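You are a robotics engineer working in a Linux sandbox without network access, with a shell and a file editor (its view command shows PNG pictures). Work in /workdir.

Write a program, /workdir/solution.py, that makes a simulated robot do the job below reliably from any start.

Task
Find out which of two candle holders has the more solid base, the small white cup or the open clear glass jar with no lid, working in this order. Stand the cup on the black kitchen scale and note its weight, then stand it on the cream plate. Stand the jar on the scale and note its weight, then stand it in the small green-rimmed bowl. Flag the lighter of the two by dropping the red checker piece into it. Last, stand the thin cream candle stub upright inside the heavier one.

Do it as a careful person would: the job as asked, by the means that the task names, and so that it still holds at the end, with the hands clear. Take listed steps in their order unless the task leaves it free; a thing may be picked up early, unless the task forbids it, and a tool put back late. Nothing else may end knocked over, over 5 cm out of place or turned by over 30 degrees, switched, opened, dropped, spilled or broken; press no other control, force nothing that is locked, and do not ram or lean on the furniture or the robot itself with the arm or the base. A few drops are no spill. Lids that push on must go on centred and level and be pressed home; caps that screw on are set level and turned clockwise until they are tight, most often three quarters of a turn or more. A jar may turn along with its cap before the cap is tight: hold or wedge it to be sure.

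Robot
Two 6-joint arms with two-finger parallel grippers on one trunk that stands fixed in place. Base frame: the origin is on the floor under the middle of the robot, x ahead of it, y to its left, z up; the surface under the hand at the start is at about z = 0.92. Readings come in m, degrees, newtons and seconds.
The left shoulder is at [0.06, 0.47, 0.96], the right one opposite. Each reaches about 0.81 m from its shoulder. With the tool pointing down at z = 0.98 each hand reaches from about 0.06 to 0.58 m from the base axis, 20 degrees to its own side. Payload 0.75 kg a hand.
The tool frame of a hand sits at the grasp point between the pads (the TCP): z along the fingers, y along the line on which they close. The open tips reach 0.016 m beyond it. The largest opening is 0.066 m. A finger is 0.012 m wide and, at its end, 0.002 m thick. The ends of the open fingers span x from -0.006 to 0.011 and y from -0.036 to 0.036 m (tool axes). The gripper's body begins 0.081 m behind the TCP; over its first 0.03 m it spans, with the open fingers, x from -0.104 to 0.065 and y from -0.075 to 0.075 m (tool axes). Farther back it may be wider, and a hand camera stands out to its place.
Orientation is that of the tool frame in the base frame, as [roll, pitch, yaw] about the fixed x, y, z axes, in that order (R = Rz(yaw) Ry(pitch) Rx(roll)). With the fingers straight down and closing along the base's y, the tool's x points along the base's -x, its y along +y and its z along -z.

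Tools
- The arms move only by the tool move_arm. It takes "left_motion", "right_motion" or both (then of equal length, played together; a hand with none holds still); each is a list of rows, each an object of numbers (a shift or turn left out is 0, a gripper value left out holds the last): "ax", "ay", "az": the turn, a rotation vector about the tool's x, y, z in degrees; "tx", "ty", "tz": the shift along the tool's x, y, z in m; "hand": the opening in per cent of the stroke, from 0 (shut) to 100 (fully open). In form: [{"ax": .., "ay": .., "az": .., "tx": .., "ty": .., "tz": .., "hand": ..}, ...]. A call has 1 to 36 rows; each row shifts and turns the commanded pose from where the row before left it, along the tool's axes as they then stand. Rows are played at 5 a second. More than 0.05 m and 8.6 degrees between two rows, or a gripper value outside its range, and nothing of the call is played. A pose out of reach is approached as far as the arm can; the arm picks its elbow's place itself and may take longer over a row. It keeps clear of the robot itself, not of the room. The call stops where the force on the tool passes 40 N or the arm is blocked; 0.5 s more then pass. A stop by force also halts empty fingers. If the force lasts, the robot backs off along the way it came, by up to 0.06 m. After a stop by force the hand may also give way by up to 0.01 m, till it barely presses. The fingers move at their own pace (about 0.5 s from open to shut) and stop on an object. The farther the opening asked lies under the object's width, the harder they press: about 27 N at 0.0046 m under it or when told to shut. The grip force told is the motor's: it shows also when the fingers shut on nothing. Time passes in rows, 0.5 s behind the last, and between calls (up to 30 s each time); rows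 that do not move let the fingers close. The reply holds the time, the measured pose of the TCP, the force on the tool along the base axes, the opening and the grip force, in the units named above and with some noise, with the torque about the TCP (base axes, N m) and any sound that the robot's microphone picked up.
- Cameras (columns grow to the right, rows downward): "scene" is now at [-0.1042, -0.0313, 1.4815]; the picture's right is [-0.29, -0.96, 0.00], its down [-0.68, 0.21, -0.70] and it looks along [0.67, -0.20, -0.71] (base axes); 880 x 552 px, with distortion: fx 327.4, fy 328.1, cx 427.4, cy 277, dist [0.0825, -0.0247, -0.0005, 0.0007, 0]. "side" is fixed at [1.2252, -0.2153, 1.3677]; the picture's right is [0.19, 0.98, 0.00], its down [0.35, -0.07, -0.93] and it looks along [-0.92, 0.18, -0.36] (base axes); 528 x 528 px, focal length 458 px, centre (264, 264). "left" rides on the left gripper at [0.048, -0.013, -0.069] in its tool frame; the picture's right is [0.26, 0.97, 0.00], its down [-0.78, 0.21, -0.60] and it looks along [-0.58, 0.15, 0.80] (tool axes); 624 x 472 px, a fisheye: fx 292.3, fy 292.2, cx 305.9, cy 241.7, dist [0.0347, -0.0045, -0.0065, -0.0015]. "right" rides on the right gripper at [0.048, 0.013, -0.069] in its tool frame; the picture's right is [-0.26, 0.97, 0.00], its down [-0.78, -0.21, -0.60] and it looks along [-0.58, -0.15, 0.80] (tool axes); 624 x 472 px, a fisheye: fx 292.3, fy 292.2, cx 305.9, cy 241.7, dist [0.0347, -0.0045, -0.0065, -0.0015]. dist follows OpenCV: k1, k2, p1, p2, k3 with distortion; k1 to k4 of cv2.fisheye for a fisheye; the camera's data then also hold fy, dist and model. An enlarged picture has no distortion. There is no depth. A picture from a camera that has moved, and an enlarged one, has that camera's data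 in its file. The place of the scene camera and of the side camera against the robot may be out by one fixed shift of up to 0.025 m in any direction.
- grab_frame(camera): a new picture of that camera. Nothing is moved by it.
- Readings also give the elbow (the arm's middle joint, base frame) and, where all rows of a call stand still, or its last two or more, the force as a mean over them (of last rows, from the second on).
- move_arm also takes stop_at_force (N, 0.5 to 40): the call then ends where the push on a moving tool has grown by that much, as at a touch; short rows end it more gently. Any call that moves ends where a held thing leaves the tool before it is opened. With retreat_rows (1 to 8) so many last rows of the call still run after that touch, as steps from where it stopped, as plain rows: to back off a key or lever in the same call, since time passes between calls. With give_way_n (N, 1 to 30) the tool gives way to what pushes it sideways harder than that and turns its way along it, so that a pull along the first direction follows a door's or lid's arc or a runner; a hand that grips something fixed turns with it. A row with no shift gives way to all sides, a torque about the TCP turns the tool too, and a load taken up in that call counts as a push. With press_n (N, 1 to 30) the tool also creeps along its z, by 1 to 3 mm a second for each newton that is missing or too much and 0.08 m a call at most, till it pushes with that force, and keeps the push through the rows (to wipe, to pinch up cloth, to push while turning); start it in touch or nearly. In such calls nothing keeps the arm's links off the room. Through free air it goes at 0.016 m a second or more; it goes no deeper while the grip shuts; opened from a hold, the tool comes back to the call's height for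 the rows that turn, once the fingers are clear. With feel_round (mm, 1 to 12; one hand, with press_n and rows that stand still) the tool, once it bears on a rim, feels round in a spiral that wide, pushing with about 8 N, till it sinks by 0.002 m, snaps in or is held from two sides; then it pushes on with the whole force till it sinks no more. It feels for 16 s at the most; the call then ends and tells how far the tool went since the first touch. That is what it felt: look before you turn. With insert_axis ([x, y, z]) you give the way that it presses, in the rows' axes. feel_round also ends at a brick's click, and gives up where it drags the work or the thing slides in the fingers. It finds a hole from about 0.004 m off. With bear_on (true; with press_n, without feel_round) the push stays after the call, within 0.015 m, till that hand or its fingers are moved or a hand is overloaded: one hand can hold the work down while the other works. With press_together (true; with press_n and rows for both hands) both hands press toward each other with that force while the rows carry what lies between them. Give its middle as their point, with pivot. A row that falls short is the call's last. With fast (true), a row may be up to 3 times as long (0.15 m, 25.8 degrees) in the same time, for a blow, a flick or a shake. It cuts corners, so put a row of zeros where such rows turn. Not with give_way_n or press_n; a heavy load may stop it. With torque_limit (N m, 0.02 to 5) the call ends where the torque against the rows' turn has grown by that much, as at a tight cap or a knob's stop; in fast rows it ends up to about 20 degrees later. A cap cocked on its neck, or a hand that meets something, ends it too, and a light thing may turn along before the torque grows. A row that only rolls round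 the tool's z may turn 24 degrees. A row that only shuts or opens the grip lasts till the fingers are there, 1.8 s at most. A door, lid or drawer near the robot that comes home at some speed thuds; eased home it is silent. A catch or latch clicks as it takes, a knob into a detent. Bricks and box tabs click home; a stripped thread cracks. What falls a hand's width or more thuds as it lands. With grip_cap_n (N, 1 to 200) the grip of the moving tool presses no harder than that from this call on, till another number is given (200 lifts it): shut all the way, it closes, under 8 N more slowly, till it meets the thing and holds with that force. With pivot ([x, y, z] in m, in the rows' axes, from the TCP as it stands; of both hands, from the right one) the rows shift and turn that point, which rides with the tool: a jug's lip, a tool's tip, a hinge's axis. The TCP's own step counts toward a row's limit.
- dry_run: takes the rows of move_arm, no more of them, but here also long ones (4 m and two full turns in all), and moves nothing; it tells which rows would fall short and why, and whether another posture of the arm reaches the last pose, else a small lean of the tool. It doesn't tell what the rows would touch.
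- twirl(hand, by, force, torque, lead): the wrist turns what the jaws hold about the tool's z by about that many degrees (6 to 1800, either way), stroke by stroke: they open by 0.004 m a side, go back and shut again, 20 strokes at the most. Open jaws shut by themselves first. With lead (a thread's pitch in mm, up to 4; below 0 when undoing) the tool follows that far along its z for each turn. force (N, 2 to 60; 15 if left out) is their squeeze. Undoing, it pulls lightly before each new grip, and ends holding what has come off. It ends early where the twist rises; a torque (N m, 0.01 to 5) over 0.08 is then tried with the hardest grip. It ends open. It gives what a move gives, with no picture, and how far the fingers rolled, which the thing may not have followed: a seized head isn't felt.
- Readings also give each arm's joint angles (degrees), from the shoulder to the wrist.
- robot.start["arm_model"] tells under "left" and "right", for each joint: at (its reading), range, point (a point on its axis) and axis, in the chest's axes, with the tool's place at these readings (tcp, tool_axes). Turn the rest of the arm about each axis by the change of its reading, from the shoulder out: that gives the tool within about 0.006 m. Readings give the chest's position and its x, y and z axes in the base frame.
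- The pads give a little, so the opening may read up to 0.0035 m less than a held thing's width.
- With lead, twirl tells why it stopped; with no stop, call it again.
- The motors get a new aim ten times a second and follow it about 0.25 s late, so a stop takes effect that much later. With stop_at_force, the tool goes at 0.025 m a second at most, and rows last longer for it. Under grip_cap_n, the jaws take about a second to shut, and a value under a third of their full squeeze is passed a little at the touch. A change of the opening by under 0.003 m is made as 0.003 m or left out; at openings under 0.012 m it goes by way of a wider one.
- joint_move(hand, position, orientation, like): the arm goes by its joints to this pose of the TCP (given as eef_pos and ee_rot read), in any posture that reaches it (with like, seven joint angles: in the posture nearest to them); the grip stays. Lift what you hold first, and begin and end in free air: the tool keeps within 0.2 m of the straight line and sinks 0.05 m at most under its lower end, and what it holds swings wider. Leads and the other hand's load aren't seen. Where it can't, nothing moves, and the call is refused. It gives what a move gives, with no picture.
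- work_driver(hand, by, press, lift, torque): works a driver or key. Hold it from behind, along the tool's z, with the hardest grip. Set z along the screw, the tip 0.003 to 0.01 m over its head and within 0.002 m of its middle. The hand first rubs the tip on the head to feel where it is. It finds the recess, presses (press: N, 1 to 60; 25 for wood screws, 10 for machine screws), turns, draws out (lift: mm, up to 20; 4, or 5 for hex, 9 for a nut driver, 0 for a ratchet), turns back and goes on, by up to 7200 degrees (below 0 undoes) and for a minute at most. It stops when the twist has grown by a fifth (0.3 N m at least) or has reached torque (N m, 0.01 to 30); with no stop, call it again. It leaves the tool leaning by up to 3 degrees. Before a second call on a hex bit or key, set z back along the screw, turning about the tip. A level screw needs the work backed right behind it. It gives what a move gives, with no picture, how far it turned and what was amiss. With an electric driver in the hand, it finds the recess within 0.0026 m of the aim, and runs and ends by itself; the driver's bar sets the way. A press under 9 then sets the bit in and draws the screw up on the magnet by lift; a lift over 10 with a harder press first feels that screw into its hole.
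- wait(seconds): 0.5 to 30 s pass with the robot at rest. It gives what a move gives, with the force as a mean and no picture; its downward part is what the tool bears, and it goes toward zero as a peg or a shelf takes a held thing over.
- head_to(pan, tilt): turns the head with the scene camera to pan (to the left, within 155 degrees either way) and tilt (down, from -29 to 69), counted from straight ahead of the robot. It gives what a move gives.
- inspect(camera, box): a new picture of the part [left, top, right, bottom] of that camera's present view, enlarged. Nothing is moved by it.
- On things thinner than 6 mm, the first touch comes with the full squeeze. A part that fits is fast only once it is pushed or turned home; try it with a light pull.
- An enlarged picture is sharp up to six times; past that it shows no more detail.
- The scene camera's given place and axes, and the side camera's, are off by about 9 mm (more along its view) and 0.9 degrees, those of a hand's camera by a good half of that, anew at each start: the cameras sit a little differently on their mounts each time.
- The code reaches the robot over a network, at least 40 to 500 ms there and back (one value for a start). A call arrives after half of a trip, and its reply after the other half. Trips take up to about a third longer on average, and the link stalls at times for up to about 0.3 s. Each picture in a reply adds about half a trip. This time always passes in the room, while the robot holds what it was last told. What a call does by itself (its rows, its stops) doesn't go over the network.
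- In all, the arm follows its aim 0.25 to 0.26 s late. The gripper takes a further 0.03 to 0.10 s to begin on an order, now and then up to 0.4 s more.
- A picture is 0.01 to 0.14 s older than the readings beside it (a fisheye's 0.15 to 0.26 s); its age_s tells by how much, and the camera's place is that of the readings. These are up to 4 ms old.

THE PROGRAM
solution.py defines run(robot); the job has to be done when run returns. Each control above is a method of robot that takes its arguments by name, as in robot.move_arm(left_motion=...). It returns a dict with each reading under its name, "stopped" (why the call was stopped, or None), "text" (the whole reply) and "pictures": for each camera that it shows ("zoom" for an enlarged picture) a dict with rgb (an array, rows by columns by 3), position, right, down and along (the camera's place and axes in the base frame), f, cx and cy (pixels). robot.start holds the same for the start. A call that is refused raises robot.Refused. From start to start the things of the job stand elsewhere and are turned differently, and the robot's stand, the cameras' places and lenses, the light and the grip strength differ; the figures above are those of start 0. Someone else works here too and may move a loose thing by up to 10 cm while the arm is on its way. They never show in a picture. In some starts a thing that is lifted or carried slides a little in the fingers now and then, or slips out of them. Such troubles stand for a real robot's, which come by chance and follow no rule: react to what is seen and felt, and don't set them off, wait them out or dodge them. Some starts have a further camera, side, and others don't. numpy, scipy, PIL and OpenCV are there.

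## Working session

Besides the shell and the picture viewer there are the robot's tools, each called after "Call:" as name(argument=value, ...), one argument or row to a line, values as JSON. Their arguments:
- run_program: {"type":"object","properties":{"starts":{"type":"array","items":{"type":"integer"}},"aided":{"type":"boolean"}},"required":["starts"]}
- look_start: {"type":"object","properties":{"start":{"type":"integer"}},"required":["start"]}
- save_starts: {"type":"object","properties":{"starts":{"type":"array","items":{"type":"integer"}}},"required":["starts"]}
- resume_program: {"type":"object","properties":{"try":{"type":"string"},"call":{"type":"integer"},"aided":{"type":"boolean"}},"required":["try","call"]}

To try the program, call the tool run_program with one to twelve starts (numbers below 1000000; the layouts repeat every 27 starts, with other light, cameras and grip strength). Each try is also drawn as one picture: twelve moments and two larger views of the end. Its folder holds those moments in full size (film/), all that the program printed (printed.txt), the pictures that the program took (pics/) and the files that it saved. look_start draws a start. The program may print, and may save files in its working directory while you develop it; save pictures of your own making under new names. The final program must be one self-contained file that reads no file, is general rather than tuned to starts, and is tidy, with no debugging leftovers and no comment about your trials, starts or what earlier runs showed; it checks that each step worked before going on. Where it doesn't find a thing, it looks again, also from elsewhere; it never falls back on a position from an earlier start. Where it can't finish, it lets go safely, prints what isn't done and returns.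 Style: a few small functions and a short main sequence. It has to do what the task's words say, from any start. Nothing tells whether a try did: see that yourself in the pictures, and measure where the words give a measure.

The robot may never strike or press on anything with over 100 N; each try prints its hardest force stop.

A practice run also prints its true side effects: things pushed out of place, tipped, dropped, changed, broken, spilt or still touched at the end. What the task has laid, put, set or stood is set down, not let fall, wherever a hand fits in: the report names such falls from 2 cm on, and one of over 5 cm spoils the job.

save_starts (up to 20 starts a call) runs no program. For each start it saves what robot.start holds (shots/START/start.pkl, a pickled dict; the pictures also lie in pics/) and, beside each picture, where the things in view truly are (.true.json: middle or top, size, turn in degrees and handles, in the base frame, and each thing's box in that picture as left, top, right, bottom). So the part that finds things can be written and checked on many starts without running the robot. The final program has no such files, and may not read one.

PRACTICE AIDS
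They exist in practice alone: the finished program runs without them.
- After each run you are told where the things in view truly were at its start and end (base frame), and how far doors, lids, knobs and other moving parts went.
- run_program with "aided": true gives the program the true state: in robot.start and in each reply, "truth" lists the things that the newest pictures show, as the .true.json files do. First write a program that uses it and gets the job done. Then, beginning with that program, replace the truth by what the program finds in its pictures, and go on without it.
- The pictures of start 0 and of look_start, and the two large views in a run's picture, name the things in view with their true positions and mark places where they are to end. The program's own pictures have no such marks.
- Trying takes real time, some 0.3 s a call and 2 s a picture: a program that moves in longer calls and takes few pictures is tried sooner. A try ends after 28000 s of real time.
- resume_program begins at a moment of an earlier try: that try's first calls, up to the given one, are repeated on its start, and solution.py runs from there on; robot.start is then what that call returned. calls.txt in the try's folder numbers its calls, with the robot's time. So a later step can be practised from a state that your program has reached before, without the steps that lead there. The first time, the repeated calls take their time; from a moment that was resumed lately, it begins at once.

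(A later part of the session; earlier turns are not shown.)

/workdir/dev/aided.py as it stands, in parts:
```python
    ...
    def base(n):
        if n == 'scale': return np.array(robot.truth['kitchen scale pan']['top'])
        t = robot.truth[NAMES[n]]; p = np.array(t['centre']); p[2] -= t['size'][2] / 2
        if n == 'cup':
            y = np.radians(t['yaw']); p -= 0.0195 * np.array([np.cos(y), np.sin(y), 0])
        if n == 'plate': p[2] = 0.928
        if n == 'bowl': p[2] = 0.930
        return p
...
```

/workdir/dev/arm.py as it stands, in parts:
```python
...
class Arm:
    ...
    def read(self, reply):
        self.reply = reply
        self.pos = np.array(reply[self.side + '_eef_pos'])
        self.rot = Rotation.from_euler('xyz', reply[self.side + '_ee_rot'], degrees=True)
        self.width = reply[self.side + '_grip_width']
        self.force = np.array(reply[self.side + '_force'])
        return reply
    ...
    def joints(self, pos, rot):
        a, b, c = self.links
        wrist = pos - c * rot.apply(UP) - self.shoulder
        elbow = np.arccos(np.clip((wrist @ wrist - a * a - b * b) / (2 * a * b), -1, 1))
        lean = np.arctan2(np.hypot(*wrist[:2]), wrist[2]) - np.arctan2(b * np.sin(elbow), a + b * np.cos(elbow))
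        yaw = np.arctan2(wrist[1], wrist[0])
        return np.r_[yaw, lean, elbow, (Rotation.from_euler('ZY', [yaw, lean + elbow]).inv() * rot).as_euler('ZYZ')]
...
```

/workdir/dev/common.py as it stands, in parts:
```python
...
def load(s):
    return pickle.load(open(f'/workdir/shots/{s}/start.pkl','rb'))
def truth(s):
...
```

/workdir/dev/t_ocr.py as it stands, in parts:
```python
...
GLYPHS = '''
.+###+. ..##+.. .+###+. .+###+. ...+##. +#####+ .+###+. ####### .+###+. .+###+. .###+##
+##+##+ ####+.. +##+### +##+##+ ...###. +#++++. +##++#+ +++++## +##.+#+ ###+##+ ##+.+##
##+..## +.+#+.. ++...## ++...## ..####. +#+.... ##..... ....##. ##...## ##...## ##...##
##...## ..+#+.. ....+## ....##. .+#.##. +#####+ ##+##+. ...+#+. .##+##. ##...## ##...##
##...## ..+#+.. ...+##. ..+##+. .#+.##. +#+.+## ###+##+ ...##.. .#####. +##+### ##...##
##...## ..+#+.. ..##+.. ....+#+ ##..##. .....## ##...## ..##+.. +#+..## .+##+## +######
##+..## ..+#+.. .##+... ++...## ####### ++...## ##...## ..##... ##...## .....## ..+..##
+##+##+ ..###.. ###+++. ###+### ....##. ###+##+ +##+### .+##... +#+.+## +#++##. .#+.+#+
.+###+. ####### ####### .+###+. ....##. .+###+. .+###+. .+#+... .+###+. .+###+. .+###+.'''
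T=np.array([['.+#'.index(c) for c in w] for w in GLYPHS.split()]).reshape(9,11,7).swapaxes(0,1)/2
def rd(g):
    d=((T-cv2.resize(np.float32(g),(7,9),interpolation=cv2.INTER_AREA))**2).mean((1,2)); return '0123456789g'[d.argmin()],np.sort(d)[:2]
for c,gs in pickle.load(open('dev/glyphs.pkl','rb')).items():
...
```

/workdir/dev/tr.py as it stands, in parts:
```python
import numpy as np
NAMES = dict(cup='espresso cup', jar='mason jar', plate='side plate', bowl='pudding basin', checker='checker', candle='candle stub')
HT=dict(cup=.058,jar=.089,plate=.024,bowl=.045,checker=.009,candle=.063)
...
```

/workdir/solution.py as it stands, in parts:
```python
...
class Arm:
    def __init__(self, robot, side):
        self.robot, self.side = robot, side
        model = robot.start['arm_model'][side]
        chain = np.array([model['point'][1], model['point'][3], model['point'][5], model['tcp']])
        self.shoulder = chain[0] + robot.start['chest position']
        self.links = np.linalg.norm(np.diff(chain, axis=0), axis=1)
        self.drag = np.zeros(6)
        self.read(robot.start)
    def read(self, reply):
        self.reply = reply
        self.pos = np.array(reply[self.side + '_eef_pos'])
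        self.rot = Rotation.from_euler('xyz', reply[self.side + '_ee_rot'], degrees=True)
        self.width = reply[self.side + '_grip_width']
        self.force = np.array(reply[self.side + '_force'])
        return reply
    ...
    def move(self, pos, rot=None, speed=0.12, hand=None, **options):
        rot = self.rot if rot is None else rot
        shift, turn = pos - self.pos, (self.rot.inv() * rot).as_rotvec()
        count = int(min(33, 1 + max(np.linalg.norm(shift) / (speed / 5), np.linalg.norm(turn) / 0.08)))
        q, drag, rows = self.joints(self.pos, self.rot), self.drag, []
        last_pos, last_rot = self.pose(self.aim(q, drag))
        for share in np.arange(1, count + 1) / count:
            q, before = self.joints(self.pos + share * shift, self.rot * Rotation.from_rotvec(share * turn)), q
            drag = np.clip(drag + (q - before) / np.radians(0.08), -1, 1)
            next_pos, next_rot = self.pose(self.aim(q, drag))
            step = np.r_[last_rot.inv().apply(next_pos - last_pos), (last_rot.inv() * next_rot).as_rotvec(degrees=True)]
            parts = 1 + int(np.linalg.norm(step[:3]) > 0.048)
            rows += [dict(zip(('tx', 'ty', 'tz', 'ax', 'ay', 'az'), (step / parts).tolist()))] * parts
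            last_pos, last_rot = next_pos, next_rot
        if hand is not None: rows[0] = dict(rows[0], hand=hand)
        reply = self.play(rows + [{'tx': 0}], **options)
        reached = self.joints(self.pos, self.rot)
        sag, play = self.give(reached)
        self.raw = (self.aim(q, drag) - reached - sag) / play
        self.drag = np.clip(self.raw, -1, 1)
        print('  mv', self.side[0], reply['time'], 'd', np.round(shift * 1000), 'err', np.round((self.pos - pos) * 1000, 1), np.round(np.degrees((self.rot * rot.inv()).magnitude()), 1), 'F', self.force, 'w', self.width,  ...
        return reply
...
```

View /workdir/view/a.png

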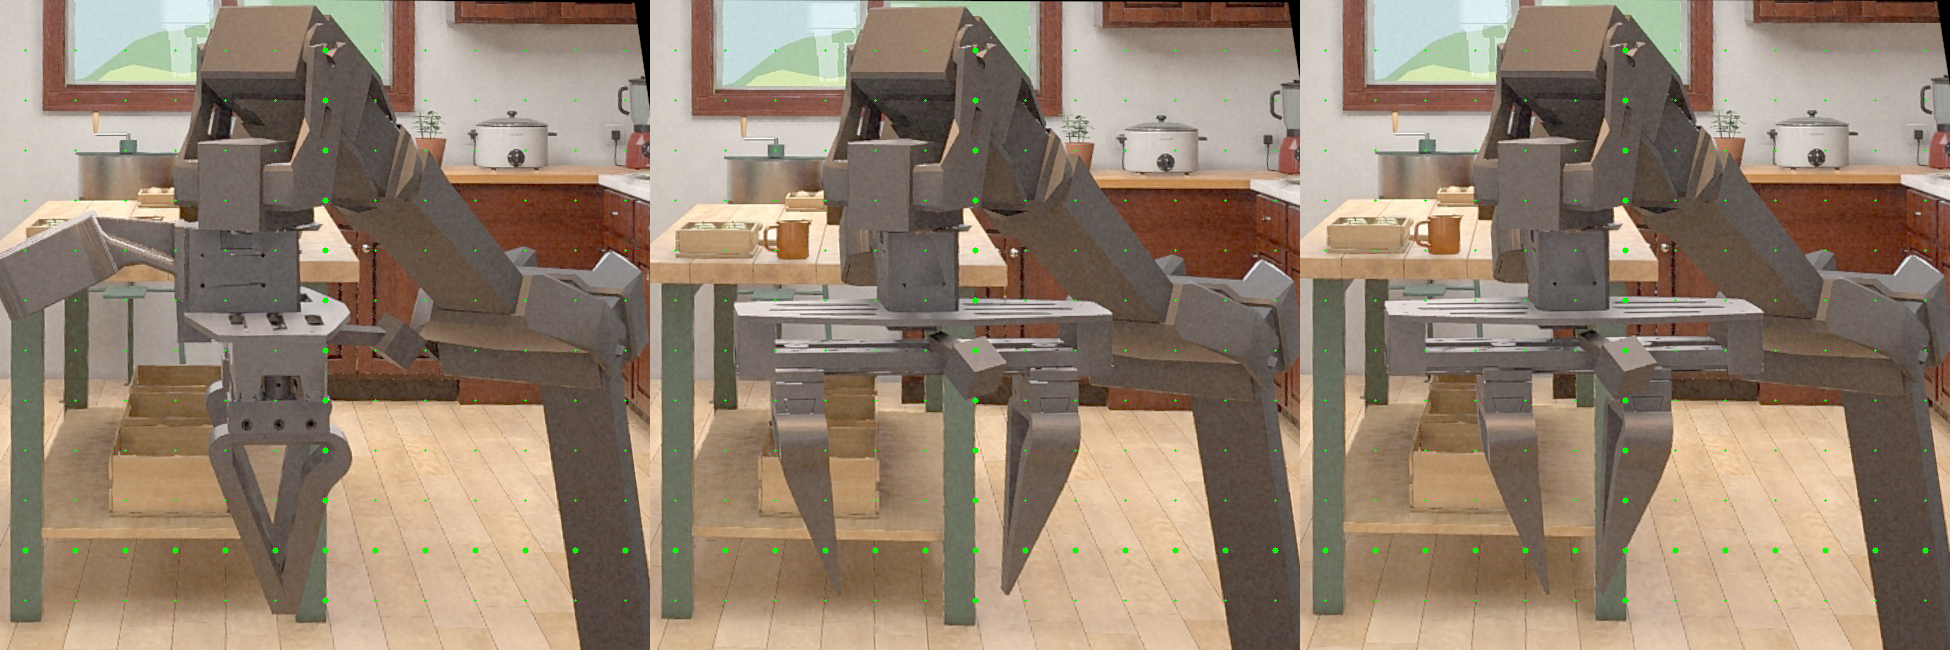

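```bash
cd /workdir; cat > dev/t_lag.py <<'E'
import sys,glob,pickle,types; sys.path.insert(0,'/workdir/dev')
from arm import *; from common import load
np.set_printoptions(suppress=True,linewidth=200)
S=load(0); D=[]
for r in sorted(glob.glob('/workdir/runs/'+sys.argv[1])):
    log=pickle.load(open(r+'/log.pkl','rb'))
    for side in ('left','right'):
        a=Arm(types.SimpleNamespace(start=S),side); st=load(int(r.split('start')[1])); a.read(st); p,R=a.pos,a.rot; q0=a.joints(p,R); rows=[]
        for e in log:
            m=e['args'].get(side+'_motion')
            if not m: continue
            qs=[a.joints(p,R)]
            for w in m:
                p=p+R.apply([w.get(k,0) for k in('tx','ty','tz')]); R=R*Rotation.from_rotvec([w.get(k,0) for k in('ax','ay','az')],degrees=True); qs.append(a.joints(p,R))
            a.read(e['read']); q=a.joints(a.pos,a.rot)
            if e['read'].get('stopped'): break
            dq=np.degrees(q-q0); q0=q; last=np.degrees(qs[-1]-qs[max(-3,-len(qs))])
            d=np.where((abs(dq)>0.08)&(dq*last>0)&((abs(last)>0.3)|(len(m)<4)),np.sign(dq),0)
            rw=a.links[0]*np.sin(q[1])+a.links[1]*np.sin(q[1]+q[2])
            rows.append(np.r_[d,np.degrees(qs[-1]-q),rw,np.linalg.norm((a.pos-a.shoulder)[:2]),len(m),np.sin(q[1]+q[2])])
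        A=np.array(rows); print(r[-7:],side[0],len(A),end=' ')
        for j in (0,1,2,3,4):
            k=(A[:,j]!=0)&(A[:,14]<12); d=A[k,j]; y=A[k,6+j]; L=A[k,12]/.45-1
            X=np.c_[np.ones(k.sum()),L,d,d*L]; w=np.ones(len(y))
            for _ in range(10): c=np.linalg.lstsq(X*w[:,None],y*w,rcond=None)[0]; w=1/np.sqrt(abs(y-X@c)+.02)
            print('| %5.2f %5.2f  %4.2f %5.2f ~%.2f'%(*c,np.median(abs(y-X@c))) if j in(1,2) else '| %4.2f ~%.2f'%(c[2],np.median(abs(y-X@c))),end=' ')
        print()
E
python3 dev/t_lag.py '014*'
```

```text
_start0 l 52 | 0.10 ~0.02 | -1.21 -2.33  1.18  1.21 ~0.12 | -0.11  0.22  0.46 -0.09 ~0.26 | -0.02 ~0.14 | 0.12 ~0.21 
_start0 r 93 | 0.07 ~0.16 | -0.87 -1.84  1.14  0.85 ~0.09 |  0.01  0.90  0.46 -0.28 ~0.20 | 0.07 ~0.08 | 0.20 ~0.15 
_start1 l 51 | 0.14 ~0.05 | -1.23 -2.04  1.03  0.60 ~0.10 |  0.44  1.99  0.38 -0.72 ~0.25 | 0.06 ~0.10 | 0.17 ~0.20 
_start1 r 98 | 0.02 ~0.18 | -0.64 -1.84  0.95  0.34 ~0.12 | -0.22  1.76  0.35 -0.68 ~0.32 | 0.20 ~0.29 | 0.23 ~0.24 
start10 l 85 | 0.94 ~0.43 |  2.44 -11.44  0.63 -3.86 ~2.60 | -6.07 -2.50  -3.11 -14.83 ~1.28 | -0.20 ~0.36 | 0.09 ~0.62 
start10 r 15 | 0.06 ~0.00 | -6.06 27.58  -3.22 31.36 ~0.09 | 46.26 -302.10  -44.92 303.68 ~0.36 | -13.55 ~0.00 | -1.43 ~0.05 
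start11 l 29 | 0.13 ~0.00 | -1.17 -1.85  1.16  1.36 ~0.06 |  0.09  1.27  0.69  0.08 ~0.14 | -0.26 ~0.06 | 0.35 ~0.09 
start11 r 121 | 0.06 ~0.15 | -0.81 -1.59  1.20  0.71 ~0.13 | -0.16  0.42  0.52 -0.34 ~0.22 | 0.08 ~0.24 | 0.16 ~0.17 
start15 l 58 | 0.18 ~0.07 | -1.03 -1.58  0.98  0.88 ~0.10 | -0.29  0.64  0.45 -0.87 ~0.26 | 0.09 ~0.07 | 0.18 ~0.19 
start15 r 113 | 0.07 ~0.16 | -0.66 -2.47  1.30  0.50 ~0.20 | -0.16  1.31  0.55  0.42 ~0.29 | -0.00 ~0.24 | 0.18 ~0.18 
start18 l 57 | 2.71 ~0.91 |  0.98  9.61  2.94 11.94 ~0.42 | -5.47 -13.60  0.17  1.28 ~0.95 | 0.06 ~0.37 | 0.42 ~0.44 
start18 r 92 | 0.05 ~0.10 | -0.75 -1.43  1.04  0.86 ~0.11 | -0.04  0.86  0.45  0.34 ~0.17 | 0.16 ~0.22 | 0.32 ~0.22 
_start2 l 56 | 0.13 ~0.06 | -1.12 -1.98  1.33  1.30 ~0.18 | -0.35  0.57  0.50 -0.50 ~0.23 | 0.06 ~0.15 | 0.24 ~0.24 
_start2 r 104 | 0.01 ~0.24 | -0.82 -1.19  1.01  0.55 ~0.16 |  0.07  0.54  0.35 -0.01 ~0.24 | 0.05 ~0.22 | 0.12 ~0.19 
_start6 l 80 | 0.05 ~0.15 | -0.16 -2.33  1.00  0.32 ~0.23 | -0.92  1.93  0.33 -0.99 ~0.46 | 0.20 ~0.14 | 0.16 ~0.27 
_start6 r 77 | 0.12 ~0.07 | -1.09 -1.78  1.22  0.88 ~0.12 | -0.25  0.05  0.50  0.11 ~0.30 | -0.05 ~0.08 | 0.26 ~0.21 
_start7 l 7 | -0.01 ~0.00 | -0.37  0.14  0.22 -0.16 ~0.00 |  0.31  0.35  0.31  0.35 ~0.23 | -0.26 ~0.00 | 0.26 ~0.04 
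_start7 r 99 | 0.08 ~0.09 | -0.48 -1.48  1.04  0.85 ~0.17 | -0.46  0.20  0.47 -0.45 ~0.16 | -0.11 ~0.23 | 0.16 ~0.18 
_start8 l 76 | 0.09 ~0.04 | -1.27 -1.93  1.08  0.95 ~0.11 |  0.22  0.66  0.29 -0.54 ~0.15 | 0.06 ~0.08 | 0.13 ~0.15 
_start8 r 76 | 0.13 ~0.07 | -1.28 -2.51  1.23  0.83 ~0.10 |  0.11  0.55  0.28 -0.52 ~0.19 | -0.02 ~0.11 | 0.15 ~0.17 
```

```bash
cd /workdir; cat > dev/main.py <<'E'
"""Weighs the cup and the jar, flags the lighter with the checker and stands the candle in the heavier.

Things are found by fitting their outlines to the edges in a picture: roughly with the head's
camera, finely with the hand's. A thing's place is the middle of its top. Units: m and radians.
"""
from collections import namedtuple
from dataclasses import dataclass
from itertools import product

import cv2
import numpy as np
from numpy.linalg import norm
from scipy import ndimage
from scipy.spatial.transform import Rotation

TABLE = 0.92
AREA_MIDDLE, AREA_HALF = np.array([0.49, -0.07, TABLE]), np.array([0.3, 0.5, 0])
UP = np.array([0.0, 0.0, 1.0])
LEVEL = Rotation.identity()
ATTEMPTS = 6
RNG = np.random.default_rng(0)

# Joint offsets under gravity, and the play that friction adds against the direction of motion.
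SAG = np.radians([0, -1.6, -0.4, 0, -0.15, 0])
PLAY = np.radians([0.11, 1.0, 0.4, 0.1, 0.18, 0.12])

# In the tool frame: where the fingers nip, a finger's outline and corners, the camera and the rail.
NIP = np.array([0.0026, 0, 0.0135])
FINGER_OUTLINE = np.array([[-0.0149, 0.0035, -0.0185], [-0.0022, 0, 0.0165], [0.0074, 0, 0.0165],
                           [0.0074, 0.0024, 0.0165], [0.0145, 0.0172, -0.0185]])
FINGER_CORNERS = np.array([[x, y, 0.0165 - back] for back in (0, 0.012, 0.025, 0.04, 0.06)
                           for x in (-0.0022 - 0.36 * back, 0.0074 + 0.25 * back)
                           for y in (0.1 * back, 0.0024 + 0.42 * back)])
HAND_BODY = np.array([[0.064, y, -0.068] for y in (-0.025, 0, 0.025)]
                     + [[0.025, y, -0.075] for y in (-0.075, -0.04, 0, 0.04, 0.075)])

GLYPHS = """
.+###+. ..##+.. .+###+. .+###+. ...+##. +#####+ .+###+. ####### .+###+. .+###+. .###+##
+##+##+ ####+.. +##+### +##+##+ ...###. +#++++. +##++#+ +++++## +##.+#+ ###+##+ ##+.+##
##+..## +.+#+.. ++...## ++...## ..####. +#+.... ##..... ....##. ##...## ##...## ##...##
##...## ..+#+.. ....+## ....##. .+#.##. +#####+ ##+##+. ...+#+. .##+##. ##...## ##...##
##...## ..+#+.. ...+##. ..+##+. .#+.##. +#+.+## ###+##+ ...##.. .#####. +##+### ##...##
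##...## ..+#+.. ..##+.. ....+#+ ##..##. .....## ##...## ..##+.. +#+..## .+##+## +######
##+..## ..+#+.. .##+... ++...## ####### ++...## ##...## ..##... ##...## .....## ..+..##
+##+##+ ..###.. ###+++. ###+### ....##. ###+##+ +##+### .+##... +#+.+## +#++##. .#+.+#+
.+###+. ####### ####### .+###+. ....##. .+###+. .+###+. .+#+... .+###+. .+###+. .+###+."""

# Mixes of red, green and blue in which a thing stands out from what is around it.
PALE, CREAM, RED, DARK = (-0.4, 0, 1), (0.1, 0, 0.8), (0.6, -1, 0), (-0.4, 0, 0)

# A curve on a round thing, each value given for both ends. Its angle from the side that faces the
# camera is `graze` times the angle of the silhouette plus `turn`. It is shifted outward in the
# picture by `swell`; `sign` tells whether the tint rises (1) or falls (-1) inward, or either (0).
Curve = namedtuple("Curve", "radius height graze turn swell sign", defaults=(0, 0, 0, 1))
# Where the fingers nip (ahead, aside, up from the top), their opening before and after in per
# cent, the least width that they read when they hold, and how much the grip is disliked.
Grip = namedtuple("Grip", "spot opening release least_width cost")


class Setback(Exception):
    """A step did not work out."""


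@dataclass(eq=False)
class Thing:
    name: str
    height: float
    radius: float
    tint: tuple
    curves: list
    least_match: float
    floor: float = 0  # height of the surface on which it takes other things
    mouth: float = 0  # radius within which it takes them
    grips: tuple = ()
    box: tuple = (0, 0)  # half sides, to which the radius adds
    top: np.ndarray = None
    yaw: float = 0
    under: "Thing" = None

    def seat(self):
        """The point on which another thing is to stand."""
        ahead = 0.018 if any(self.box) else 0
        return self.top + heading(self.yaw).apply([ahead, 0, self.floor - self.height])

    def handle(self):
        """Points along the handle, if there is one."""
        arc = [[0.045, 0, -0.011], [0.058, 0, -0.014], [0.065, 0, -0.025], [0.058, 0, -0.039]]
        return self.top + heading(self.yaw).apply(arc) if self.name == "cup" else np.empty((0, 3))

    def distance(self, points):
        """How far points are from the body; negative inside it."""
        local = heading(-self.yaw).apply(points - self.top)
        beside = norm(np.maximum(abs(local[:, :2]) - self.box, 0), axis=1) - self.radius
        return np.maximum(beside, local[:, 2])

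    def outline(self, tops, turns, eye):
        """Points on the curves seen from the eye, by pose, curve and point; their swell and sign."""
        share = np.linspace(0.04, 0.96, 12)
        ends = np.array([[np.broadcast_to(value, 2) for value in curve] for curve in self.curves])
        radius, height, graze, turn, swell, sign = (ends[..., :1] + np.diff(ends) * share).swapaxes(0, 1)
        x, y, _ = ((eye - tops)[:, None] @ turns).T[:, 0, :, None, None]
        if any(self.box):
            flat = np.exp(1j * turn) * (1 + 1.7j * (share - 0.5))
            flat = flat.real * self.box[0] + 1j * flat.imag * self.box[1]
            height = np.where(x * np.cos(turn) + y * np.sin(turn) > 0.1, 0.002, height)
        else:
            silhouette = np.arccos(np.minimum(radius / np.hypot(x, y), 0.6))
            flat = radius * np.exp(1j * np.float32(np.arctan2(y, x) + graze * silhouette + turn))
        local = np.stack(np.broadcast_arrays(flat.real, flat.imag, height - self.height), -1)
        return local @ turns.transpose(0, 2, 1)[:, None] + tops[:, None, None], swell, sign


def ring(radius, height, sign, swell=0):
    return [Curve(radius, height, 0, half, swell, sign) for half in ((-np.pi, 0), (0, np.pi))]


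def drum(radii, heights):
    """The near edge of the base, one side, the far edge of the top and the other side."""
    return [Curve(radii[0], heights[0], (-1, 1)), Curve(radii, heights, 1),
            Curve(radii[1], heights[1], (1, -1), (0, 2 * np.pi)), Curve(radii[::-1], heights[::-1], -1)]


def describe_things():
    beads = [curve for height in (0.0875, 0.0823, 0.0775, 0.002) for sign in (1, -1)
             for curve in ring(0.028, height, sign, 0.0014 * sign)]
    wick = [Curve(0, (0.063, 0.069), swell=0.0007 * sign, sign=-sign) for sign in (1, -1)]
    astride = [Grip((0, 0, -0.022), 100, 100, 0.054, 0), Grip((0, 0, -0.012), 100, 100, 0.054, 0.25)]
    by_wall = [Grip((0.007, side, -0.01), 58, 55, 0.002, 0.8) for side in (0.029, -0.029)]
    return [
        Thing("scale", 0.018, 0.002, DARK, [Curve(0, 0.018, turn=n * np.pi / 2) for n in range(4)], 0.3,
              floor=0.018, mouth=0.07, box=(0.109, 0.084)),
        Thing("plate", 0.024, 0.1, PALE, ring(0.099, 0.022, 1), 0.25, floor=0.005, mouth=0.06),
        Thing("bowl", 0.045, 0.061, CREAM, ring(0.057, 0.045, 1) + ring(0.061, 0.044, 0), 0.24,
              floor=0.007, mouth=0.055),
        Thing("jar", 0.089, 0.034, PALE, beads, 0.19, floor=0.004, mouth=0.0245,
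              grips=[Grip((0, 0, -0.012), 100, 100, 0.048, 0)]),
        Thing("cup", 0.058, 0.0312, PALE, drum((0.0297, 0.0312), (0, 0.058)) + ring(0.0272, 0.058, -1), 0.27,
              floor=0.006, mouth=0.0272, grips=astride + by_wall),
        Thing("checker", 0.009, 0.015, RED, drum((0.0146, 0.0146), (0.001, 0.0075))[::2], 0.22,
              grips=[Grip((0, 0, -0.0035), 75, 53, 0.023, 0)]),
        Thing("candle", 0.063, 0.0093, PALE,
              drum((0.009, 0.009), (0, 0.0625)) + [Curve(0.0088, 0.063, (-1, 1), sign=0)] + wick, 0.27,
              grips=[Grip((0, 0, -0.014), 70, 46, 0.013, 0)]),
    ]


def heading(yaw):
    return Rotation.from_rotvec(UP * yaw)


def pointing(yaw, tilt):
    """The tool leaning from straight down toward the yaw, its fingers closing level."""
    return Rotation.from_euler("ZY", [yaw, np.pi - tilt])


def way_out(rot):
    """The line along which a hand comes and goes, scaled to a unit of height."""
    return UP - rot.apply(UP) * [1, 1, 0] / max(-rot.apply(UP)[2] - 0.1, 0.6)


def fingers(width):
    return [(FINGER_CORNERS + [0, width / 2, 0]) * [1, side, 1] for side in (1, -1)]


def search(score, spread, tries):
    """Differential evolution for the best score within plus or minus the spread."""
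    pool = RNG.uniform(-1, 1, (tries, len(spread))) * spread
    marks = np.concatenate([score(part) for part in np.array_split(pool, tries // 500)])
    best = np.argsort(-marks)[:120]
    pool, marks = pool[best], marks[best]
    for _ in range(90):
        leaders = pool[RNG.choice(np.argsort(-marks)[:20], len(pool))]
        step = leaders - pool + RNG.permutation(pool) - RNG.permutation(pool)
        trial = np.clip(pool + RNG.uniform(0.1, 0.9, (len(pool), 1)) * step, -spread, spread)
        fresh = score(trial)
        better = fresh > marks
        pool[better], marks[better] = trial[better], fresh[better]
    return pool[marks.argmax()], marks.max()


class View:
    """A picture with its camera. Colours are judged against the wood of the table."""

    def __init__(self, picture):
        self.picture = picture
        self.eye = np.array(picture["position"])
        self.axes = np.array([picture[key] for key in ("right", "down", "along")])
        rgb = np.float32(picture["rgb"]) + 1
        warmth = rgb[..., 1] - rgb[..., 2]
        wood = np.median(rgb[warmth >= np.percentile(warmth, 88)], axis=0)
        red, green, blue = cv2.split(cv2.GaussianBlur(rgb / wood, None, 1) + 0.05)
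        self.colour = rgb / wood[0]
        self.redder = np.clip((0.92 - green / red) / 0.15, 0, 1)
        self.greyer = np.clip((blue / red - 1.15) / 0.35, 0, 1)

    def project(self, points):
        """Pixels as complex numbers: column + 1j * row."""
        lens = self.picture
        fisheye = lens.get("model") == "fisheye"
        x, y, z = np.tensordot(np.float32(self.axes), np.float32(points - self.eye), (1, -1))
        off = np.hypot(x, y) + 1e-9
        slope = np.arctan2(off, z) if fisheye else off / np.maximum(z, 0.01)
        terms = np.float32([1, *lens.get("dist", [])[:4 if fisheye else 2]])
        gain = slope * np.polyval(terms[::-1], slope ** 2) / off
        return lens["cx"] + lens["f"] * gain * x + 1j * (lens["cy"] + lens.get("fy", lens["f"]) * gain * y)

    @staticmethod
    def sample(image, pixels):
        return cv2.remap(image, np.float32(pixels.real), np.float32(pixels.imag), cv2.INTER_LINEAR)

    def hide(self, points):
        """Disregards the part of the picture that the points span."""
        pixels = self.project(points)
        hull = cv2.convexHull(np.int32(np.c_[pixels.real, pixels.imag]))
        cv2.fillConvexPoly(self.greyer, hull, 0)
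        cv2.polylines(self.greyer, [hull], True, 0, 14)

    def edges(self, tint):
        """Two fields of edge directions: the slope of the tint, and that of any colour, unsigned."""
        down, right = np.gradient(cv2.GaussianBlur(self.colour, None, 1.2), axis=(0, 1))
        slope = right + 1j * down
        fields = (slope @ np.float32(tint), 0.01), ((slope ** 2).sum(-1), 0.015 ** 2)
        likely = cv2.dilate(self.redder if tint == RED else self.greyer, np.ones((9, 9)))
        sharp = np.dstack([likely * field / (cv2.dilate(abs(field), np.ones((7, 7))) + faint)
                           for field, faint in fields]).view(np.float32)
        return 0.75 * (sharp + cv2.GaussianBlur(sharp, None, 4))

    def match(self, edges, points, swell=0, sign=1):
        """How well each set of curves lies on the edges, up to about 1."""
        pixels = self.project(points)
        along = np.gradient(pixels, axis=-1)
        inward = -1j * along / (abs(along) + 1e-6)
        pixels = pixels - inward * swell * self.picture["f"] / norm(points[:, :, :1] - self.eye, axis=-1)
        seen = self.sample(edges, pixels.reshape(len(points), -1)).view(np.complex64).reshape(*pixels.shape, 2)
        return (0.62 * sign * seen[..., 0] / inward + 0.38 * seen[..., 1] / inward ** 2).real.mean((1, 2))

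    def find(self, thing, top, shifts, turns=(0, 0, 0), turn=LEVEL):
        """The place, turn and match of the thing's best pose within these shifts and turns of a guess."""
        edges = self.edges(thing.tint)

        def score(poses):
            matrices = (Rotation.from_rotvec(poses[:, 3:]) * turn).as_matrix()
            return self.match(edges, *thing.outline(top + poses[:, :3], matrices, self.eye))

        pose, match = search(score, np.r_[shifts, turns], 40000 if max(shifts) > 0.05 else 8000)
        return top + pose[:3], Rotation.from_rotvec(pose[3:]) * turn, match

    def at_height(self, point, height):
        """The point at that height on the same line of sight."""
        return self.eye + (point - self.eye) * (height - self.eye[2]) / (point[2] - self.eye[2])

    def handle_yaw(self, cup):
        turns = np.radians(np.arange(0, 360, 4))
        arcs = np.array([cup.top + heading(turn).apply(cup.handle() - cup.top) for turn in turns])
        paleness = self.sample(cv2.GaussianBlur(self.colour @ np.float32(PALE), None, 1.5), self.project(arcs))
        return cup.yaw + turns[np.argmax(paleness.min(1) + 0.3 * paleness.mean(1))]

    def text(self, middle, yaw):
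        """The dark characters on a light display that lies level around the middle."""
        down, right = np.mgrid[-0.022:0.022:0.0002, -0.04:0.04:0.0002]
        points = middle - np.dstack([down, right, 0 * down]) @ heading(yaw).as_matrix().T
        grey = cv2.GaussianBlur(self.sample(self.picture["rgb"][..., 1], self.project(points)), None, 1.5)
        lit = cv2.threshold(grey, 0, 1, cv2.THRESH_OTSU)[1] > 0
        ink = ndimage.binary_fill_holes(lit) & ~lit
        boxes = sorted(ndimage.find_objects(ndimage.label(ink)[0]), key=lambda box: box[1].start)
        return "".join(character(ink[box]) for box in boxes if ink[box].sum() > 150)


def character(ink):
    glyphs = np.array([[".+#".index(dot) / 2 for dot in row] for row in GLYPHS.split()]).reshape(9, -1, 7)
    dots = cv2.resize(np.float32(ink), (7, 9), interpolation=cv2.INTER_AREA)
    errors = ((glyphs - dots[:, None]) ** 2).mean((0, 2))
    return "0123456789g"[errors.argmin()] if errors.min() < 0.07 else "?"


class Joints:
    """An arm's geometry, in the terms of its own readings."""

    def __init__(self, start, side):
        model = start["arm_model"][side]
        chain = np.array([*model["point"][1::2], model["tcp"]])
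        self.shoulder = chain[0] + start["chest position"]
        self.links = norm(np.diff(chain, axis=0), axis=1)
        self.ranges = np.radians(np.delete(model["range"], 2, 0)).T

    def pose(self, angles):
        upper, fore = Rotation.from_euler("ZY", [angles[:2], [angles[0], angles[1] + angles[2]]])
        tool = fore * Rotation.from_euler("ZYZ", angles[3:])
        return self.shoulder + self.links @ [link.apply(UP) for link in (upper, fore, tool)], tool

    def angles(self, pos, rot):
        upper, fore, tool = self.links
        wrist = pos - tool * rot.apply(UP) - self.shoulder
        yaw = np.arctan2(wrist[1], wrist[0])
        elbow = np.arccos(np.clip((wrist @ wrist - upper ** 2 - fore ** 2) / (2 * upper * fore), -1, 1))
        lean = np.arctan2(norm(wrist[:2]), wrist[2]) - np.angle(upper + fore * np.exp(1j * elbow))
        hand = Rotation.from_euler("ZY", [yaw, lean + elbow]).inv() * rot
        return np.r_[yaw, lean, elbow, hand.as_euler("ZYZ")]

    def slack(self, angles):
        """Sag and play of each joint; the shoulder's grow with the reach."""
        reach = self.links[:2] @ np.sin(np.cumsum(angles[1:3]))
        lever = np.array([1, reach / 0.45, 1, 1, 1, 1])
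        return lever * SAG, (0.25 + 0.75 * abs(lever)) * PLAY

    def aim(self, angles, drag):
        """What to command for the joints to rest at the angles, coming from the side told by drag."""
        sag, play = self.slack(angles)
        return angles + sag + play * drag


class Arm:
    """An arm and its camera. Its poses are the readings corrected by what that camera has shown."""

    def __init__(self, robot, side):
        self.robot, self.side, self.joints = robot, side, Joints(robot.start, side)
        self.reply, self.drag = robot.start, np.zeros(6)
        self.offset, self.skew, self.camera_shift = np.zeros(3), LEVEL, np.zeros(3)

    @property
    def pos(self):
        return self.offset + self.reply[self.side + "_eef_pos"]

    @property
    def rot(self):
        return Rotation.from_euler("xyz", self.reply[self.side + "_ee_rot"], degrees=True) * self.skew

    @property
    def width(self):
        return self.reply[self.side + "_grip_width"]

    def holds(self, grip):
        return self.reply[self.side + "_finger_force"] > 8 and self.width > grip.least_width

    def angles(self, pos, rot):
        return self.joints.angles(pos - self.offset, rot * self.skew.inv())

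    def bearing(self, point):
        x, y, _ = point - self.offset - self.joints.shoulder
        return np.arctan2(y, x)

    def strain(self, pos, rot):
        """Grows as the elbow straightens or a joint nears the end of its range."""
        angles, (low, high) = self.angles(pos, rot), self.joints.ranges
        beyond = abs(angles - np.clip(angles, low + 0.1, high - 0.1)).sum()
        return 10 * max(0, 1 - angles[2]) ** 2 + 20 * beyond

    def play(self, rows):
        self.reply = self.robot.move_arm(**{self.side + "_motion": rows + [{"tx": 0}]})

    def grip(self, opening):
        self.play([{"hand": opening}])

    def move(self, pos, rot, speed=0.1):
        """One straight move that allows for sag and friction."""
        shift, turn = pos - self.pos, (self.rot.inv() * rot).as_rotvec()
        count = min(34, 1 + int(max(5 * norm(shift) / speed, norm(turn) / 0.08)))
        angles, drag, rows = self.angles(self.pos, self.rot), self.drag, []
        aim = self.joints.aim(angles, drag)
        for share in np.arange(1, count + 1) / count:
            before, (from_pos, from_rot) = angles, self.joints.pose(aim)
            angles = self.angles(self.pos + share * shift, self.rot * Rotation.from_rotvec(share * turn))
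            drag = np.clip(drag + (angles - before) / 0.001, -1, 1)
            aim = self.joints.aim(angles, drag)
            to_pos, to_rot = self.joints.pose(aim)
            step = np.r_[from_rot.inv().apply(to_pos - from_pos), (from_rot.inv() * to_rot).as_rotvec(degrees=True)]
            rows.append(dict(zip(("tx", "ty", "tz", "ax", "ay", "az"), step.tolist())))
        self.play(rows)
        angles = self.angles(self.pos, self.rot)
        sag, play = self.joints.slack(angles)
        self.drag = np.clip(((0 if self.reply["stopped"] else aim - angles) - sag) / play, -1, 1)

    def reach(self, pos, rot, speed=0.05, tolerance=0.002):
        """Moves to the pose and corrects what is left, most finely along the line of the fingers."""
        self.move(pos, rot, speed)
        aside = rot.apply([0, 1, 0])
        for _ in range(4):
            across = aside * (aside @ (pos - self.pos))
            rest = pos - self.pos - across
            step = across * (norm(across) > tolerance / 3) + rest * (norm(rest) > tolerance)
            if not step.any():
                return
            self.move(self.pos + step, rot if norm(step) > 0.01 else self.rot, speed)
        if norm(pos - self.pos) > 3 * tolerance:
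            raise Setback(f"the {self.side} hand is held up on its way")

    def touch_down(self, depth):
        """Sinks in small steps; tells whether the hand was borne up within the depth."""
        start, rot, lag = self.pos, self.rot, 0
        while start[2] - self.pos[2] < depth:
            height = self.pos[2]
            self.move(np.r_[start[:2], height - 0.0025], rot)
            sunk = height - self.pos[2]
            lag = lag + 0.0025 - sunk if sunk < 0.0015 else 0
            if lag > 0.0035:
                return True
        return False

    def go_home(self):
        if self.pos[2] < TABLE + 0.15:
            self.move(self.pos + way_out(self.rot) * (TABLE + 0.17 - self.pos[2]), self.rot)
        self.reach(self.joints.shoulder + [0.25, 0, 0.2], pointing(0, 0.15), 0.15, 0.02)

    def view(self, hide_fingers=True):
        view = View(self.robot.grab_frame(camera=self.side)["pictures"][self.side])
        turn = self.rot * self.skew * self.rot.inv()
        view.eye = self.pos + turn.apply(view.eye + self.offset - self.pos) + self.rot.apply(self.camera_shift)
        view.axes = turn.apply(view.axes)
        for finger in fingers(self.width) if hide_fingers else []:
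            view.hide(self.pos + self.rot.apply(finger))
        return view

    def straighten(self, point, error):
        """Takes a turn seen in the room as an error of the tool's reading; gives the point without it."""
        self.skew = self.skew * self.rot.inv() * error.inv() * self.rot
        return self.pos + error.inv().apply(point - self.pos)

    def look(self, thing, spread):
        """Measures anew where a standing thing is. Wide things also show which way is up."""
        lean = 0.07 if thing.mouth else 0.02
        rise = 0 if thing.name == "candle" else 0.012
        top, turn, match = self.view().find(thing, thing.top, (spread, spread, rise), (lean, lean, 0))
        if match < thing.least_match:
            raise Setback(f"the {thing.name} is not where it was")
        thing.top = self.straighten(top, turn) if thing.mouth and thing.grips else top

    def find_camera(self):
        """Finds the camera's true place on the hand from the outline of the open fingers."""
        lines = (FINGER_OUTLINE + [0, self.width / 2, 0])[[[1, 0], [2, 1], [4, 3]]]
        lines = np.concatenate([lines, lines[:, ::-1] * [1, -1, 1]])
        points = np.linspace(lines[:, 0], lines[:, 1], 16, axis=1)
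        for yaw in (0.4, -0.4, 0):
            view, axes = self.view(hide_fingers=False), self.rot.as_matrix().T
            edges = view.edges(DARK)
            shift, match = search(lambda shifts: view.match(edges, (points - shifts[:, None, None]) @ axes + self.pos),
                                  np.full(3, 0.02), 30000)
            if match > 0.5:
                self.camera_shift = shift
                return
            self.move(self.pos, pointing(yaw, 0))
        raise Setback(f"the {self.side} camera does not show the fingers")

    def align(self, scale):
        """Makes this hand agree with the head's camera on where the scale is."""
        for height in (0.17, 0.2, 0.14):
            rot = pointing(self.bearing(scale.top), 0.7)
            self.reach(scale.top + way_out(rot) * height, rot, 0.15, 0.02)
            top, turn, match = self.view().find(scale, scale.top, (0.07, 0.07, 0.03), (0.14,) * 3, heading(scale.yaw))
            if match > scale.least_match:
                top = self.straighten(top, turn * heading(-scale.yaw))
                self.offset = (scale.top - top) * [1, 1, 0]
                return
        raise Setback(f"the {self.side} camera does not show the scale")


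class Table:
    """The things of the job as the head's camera sees them."""

    def __init__(self, robot, arms):
        self.robot, self.arms, self.things = robot, arms, describe_things()
        self.eye_rise = 0
        self.turn_head(0)

    def turn_head(self, pan):
        self.robot.head_to(pan=pan, tilt=45)
        self.wide = View(self.robot.grab_frame(camera="scene")["pictures"]["scene"])

    def zoom(self, middle, half):
        pixels = self.wide.project(middle + np.array(list(product((-1, 0, 1), repeat=3))) * half)
        rows, columns, _ = self.wide.colour.shape
        box = np.clip([pixels.real.min(), pixels.imag.min(), pixels.real.max(), pixels.imag.max()],
                      0, [columns - 1, rows - 1] * 2)
        view = View(self.robot.inspect(camera="scene", box=[int(edge) for edge in box])["pictures"]["zoom"])
        view.eye = view.eye + UP * self.eye_rise
        return view

    def views(self):
        """Pictures of the table: the whole of it, then its halves, then from each hand."""
        yield self.zoom(AREA_MIDDLE + UP * 0.04, AREA_HALF * 0.85 + UP * 0.06)
        for side in (1, -1):
            yield self.zoom(AREA_MIDDLE + [0, 0.22 * side, 0.04], [0.3, 0.3, 0.06])
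        for arm, height in product(self.arms, (0.22, 0.3)):
            rot = pointing(arm.bearing(AREA_MIDDLE), 0.5)
            arm.reach(AREA_MIDDLE + way_out(rot) * height - rot.apply(UP) * [0.15, 0.15, 0], rot, 0.15, 0.02)
            view = arm.view()
            arm.go_home()
            yield view

    def survey(self, *needed):
        """Finds everything anew, and looks further for as long as a needed thing is missing."""
        missing = self.things
        for view in self.views():
            missing = [thing for thing in missing if not self.locate(view, thing) and thing in needed]
            if not missing:
                return
        raise Setback("cannot find the " + " or the ".join(thing.name for thing in missing))

    def locate(self, view, thing):
        """Finds the thing and what it stands on; where it was before goes first if it matches as well."""
        rise, turns = (0.035, (0, 0, 0.2)) if any(thing.box) else (0.012, (0, 0, 0))
        top, turn, match = view.find(thing, AREA_MIDDLE + UP * thing.height, AREA_HALF + UP * rise, turns)
        if thing.top is not None:
            nearby = view.find(thing, thing.top, (0.025, 0.025, rise), turns)
            top, turn, match = nearby if 1.3 * nearby[2] > match else (top, turn, match)
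        if match < thing.least_match:
            return False
        if any(thing.box) and thing.top is None:
            self.eye_rise = TABLE + thing.height - top[2]
            view.eye, top = view.eye + UP * self.eye_rise, top + UP * self.eye_rise
        thing.top, thing.under = view.at_height(top, TABLE + thing.height), None
        for other in self.others(thing):
            seated = view.at_height(top, other.seat()[2] + thing.height)
            if other.mouth > thing.radius and norm((seated - other.seat())[:2]) < other.mouth - thing.radius + 0.005:
                thing.top, thing.under = seated, other
        thing.yaw = view.handle_yaw(thing) if len(thing.handle()) else turn.as_rotvec()[2]
        return True

    def others(self, *things):
        return [other for other in self.things if other not in things and other.top is not None]

    def read(self, scale):
        """The weight in grams, once the display has shown the same twice running."""
        middle, last = scale.top + heading(scale.yaw).apply([-0.086, 0, 0]), None
        for _ in range(ATTEMPTS):
            text = self.zoom(middle, [0.04, 0.06, 0]).text(middle, scale.yaw)
            grams = int(text[:-1]) if text[:-1].isdigit() and text.endswith("g") else None
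            if grams and last and abs(grams - last) <= 1:
                return grams
            last = grams
            self.robot.wait(seconds=1)
        raise Setback("the scale shows no steady weight")


class Carry:
    """One way of taking a thing to a place: which arm, which grip, and how the hand is turned."""

    def __init__(self, table, thing, place, arm, grip, swing, tilt):
        self.table, self.thing, self.place, self.arm, self.grip = table, thing, place, arm, grip
        yaw = arm.bearing(thing.top) + swing
        self.pick_rot, self.put_rot = pointing(yaw, tilt), pointing(arm.bearing(place.seat()), tilt)
        self.hold = NIP - self.pick_rot.inv().apply(heading(yaw).apply(grip.spot))
        self.awkward = grip.cost + 0.8 * tilt + 0.4 * abs(swing)

    def hand_at(self, top, rot):
        return top - rot.apply(self.hold)

    def hand_points(self, top, rot):
        return self.hand_at(top, rot) + rot.apply(np.vstack(fingers(0.00066 * self.grip.opening) + [HAND_BODY]))

    def goal(self):
        """Where the thing's top is to be let go, and whether the fingers get deep enough to stand it."""
        top = self.place.seat() + UP * self.thing.height
        dip = (self.place.mouth - self.thing.radius - 0.009) / 0.42
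        short = self.place.top[2] - dip - (top[2] + self.grip.spot[2])
        return top + UP * max(short, 0), short <= 0

    def cost(self):
        cost = self.awkward
        for top, rot in (self.thing.top, self.pick_rot), (self.goal()[0], self.put_rot):
            stages = [top + way_out(rot) * height for height in (0, 0.03, 0.1)]
            cost += max(self.arm.strain(self.hand_at(stage, rot), rot) for stage in stages[::2])
            points = np.vstack([self.hand_points(stage, rot) for stage in stages[:2]])
            gaps = [other.distance(points).min() - 0.012 for other in self.table.others(self.thing)
                    if not (other is self.place and other.grips and rot is self.put_rot)]
            gaps.append(self.hand_points(top, rot)[-len(HAND_BODY):, 2].min() - TABLE - 0.012)
            if rot is self.pick_rot:
                gaps += [norm(points - point, axis=1).min() - 0.022 for point in self.thing.handle()]
            cost += (min(0, *gaps) / 0.008) ** 2
        return cost

    def check_hold(self):
        """Makes sure of the grip, and measures how a wide thing hangs in it; gives its lean."""
        arm = self.arm
        if not arm.holds(self.grip):
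            raise Setback(f"the {self.thing.name} is not in the fingers")
        if self.thing.mouth:
            top, turn, match = arm.view().find(self.thing, arm.pos + arm.rot.apply(self.hold), (0.012,) * 3,
                                               (0.35, 0.35, 0))
            if match > self.thing.least_match:
                self.hold = arm.rot.inv().apply(top - arm.pos)
                return turn
        return LEVEL

    def pick(self):
        """Comes down in stages, looking at the thing from each, and grips it."""
        arm, thing, rot, depth = self.arm, self.thing, self.pick_rot, -self.grip.spot[2]
        far = max(0.08, TABLE + 0.15 - self.hand_at(thing.top, rot)[2])
        arm.reach(self.hand_at(thing.top, rot) + way_out(rot) * far, rot, 0.15, 0.01)
        arm.look(thing, 0.03)
        arm.grip(self.grip.opening)
        for height in (depth + 0.018, depth / 2):
            arm.reach(self.hand_at(thing.top, rot) + way_out(rot) * height, rot)
            arm.look(thing, 0.012)
        arm.reach(self.hand_at(thing.top, rot), rot)
        arm.grip(0)
        self.hold[::2] = arm.rot.inv().apply(thing.top - arm.pos)[::2]

    def travel(self, goal, rot):
        """Lifts the thing clear of all that is on the way and brings it over the goal."""
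        arm, thing = self.arm, self.thing
        start = arm.pos + arm.rot.apply(self.hold)
        around = np.array([heading(n * np.pi / 6).apply([1, 0, 0]) for n in range(12)])
        body = np.vstack([around * thing.radius - UP * thing.height,
                          around * (0.07 if len(thing.handle()) else 0) - UP * 0.75 * thing.height])
        shape = np.vstack([body, self.hand_points(0 * UP, arm.rot), self.hand_points(0 * UP, rot)])
        swept = (np.linspace(start, goal, 30)[:, None] * [1, 1, 0] + shape).reshape(-1, 3)
        height = max(start[2], goal[2]) + 0.015
        for other in self.table.others(thing):
            passing = swept[other.distance(swept) < 0.02, 2]
            height = max(height, other.top[2] + 0.015 - passing.min(initial=1))
        arm.reach(arm.pos + UP * (height - start[2]), arm.rot, 0.05, 0.004)
        self.check_hold()
        arm.reach(self.hand_at(np.r_[goal[:2], height], rot), rot, 0.1, 0.004)

    def lower(self, goal, stand):
        """Levels the thing, brings it down to the goal and lets go."""
        arm = self.arm
        lean = self.check_hold()
        rot = lean.inv() * arm.rot if lean.magnitude() > 0.05 else arm.rot
        pos = self.hand_at(goal, rot)
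        arm.reach(np.r_[pos[:2], arm.pos[2]], rot, tolerance=0.003)
        arm.reach(pos + UP * (0.007 if stand else 0), rot, tolerance=0.003)
        if not arm.holds(self.grip) or stand and not arm.touch_down(0.02):
            raise Setback(f"the {self.thing.name} did not come to stand")
        self.let_go()

    def let_go(self):
        arm = self.arm
        arm.grip(self.grip.release)
        arm.move(arm.pos + way_out(arm.rot) * 0.05, arm.rot, 0.04)
        arm.grip(100)

    def put(self):
        thing, place = self.thing, self.place
        self.travel(self.goal()[0], self.put_rot)
        if not any(place.box):
            self.arm.look(place, 0.03)
        self.lower(*self.goal())
        seated = place.seat() + UP * thing.height
        slack = place.mouth - thing.radius + 0.004
        thing.top, _, match = self.arm.view().find(thing, seated, (slack, slack, 0.006), (0.06, 0.06, 0))
        if match < thing.least_match:
            raise Setback(f"the {thing.name} is not seen at the {place.name}")

    def run(self):
        """Does the carry. After a setback, what is still held goes back to where it stood."""
        try:
            self.pick()
            self.put()
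        except Setback:
            if self.arm.holds(self.grip):
                self.travel(self.thing.top, self.pick_rot)
                self.lower(self.thing.top, True)
            else:
                self.let_go()
            raise
        finally:
            self.arm.go_home()


def plan(table, thing, place):
    """The best carry, or None if no arm reaches both ends."""
    options = product(table.arms, thing.grips, np.radians(np.arange(-60, 61, 12)), np.radians(np.arange(6, 65, 4)))
    best = min((Carry(table, thing, place, *option) for option in options), key=Carry.cost)
    return best if best.cost() < 9 else None


def bring(table, thing, place):
    """Takes the thing to the place, by way of the scale if it has to change hands."""
    for _ in range(ATTEMPTS):
        table.survey(thing, place)
        if thing.under is place:
            return
        carry = plan(table, thing, place) or plan(table, thing, table.things[0])
        if carry is None:
            raise Setback(f"the {thing.name} is out of reach")
        try:
            carry.run()
            if carry.place is place:
                return
        except (Setback, table.robot.Refused) as setback:
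            print(f"Looking again: {setback}.")
    raise Setback(f"the {thing.name} did not get to the {place.name}")


def get_ready(robot):
    arms = [Arm(robot, side) for side in ("left", "right")]
    for arm in arms:
        arm.go_home()
        arm.grip(100)
        arm.find_camera()
    table = Table(robot, arms)
    table.survey(table.things[0])
    for arm in arms:
        arm.align(table.things[0])
        arm.go_home()
    return table


def run(robot):
    to_do = ["weigh the cup and stand it on the plate", "weigh the jar and stand it in the bowl",
             "drop the checker into the lighter", "stand the candle in the heavier"]
    try:
        table = get_ready(robot)
        scale, plate, bowl, jar, cup, checker, candle = table.things
        grams = {}
        for holder, place in (cup, plate), (jar, bowl):
            bring(table, holder, scale)
            grams[holder] = table.read(scale)
            print(f"The {holder.name} weighs {grams[holder]} g.")
            bring(table, holder, place)
            to_do.pop(0)
        for thing, holder in zip((checker, candle), sorted(grams, key=grams.get)):
            bring(table, thing, holder)
            to_do.pop(0)
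        print(f"The {max(grams, key=grams.get).name} has the more solid base.")
    except (Setback, robot.Refused) as setback:
        print(f"Stopped: {setback}. Not done: {'; '.join(to_do)}.")
E
cat > dev/rec2.py <<'E'


# ---- development recorder (never part of the final program) ----
import pickle as _pk, traceback as _tb
_dbg = open('debug.txt', 'w')
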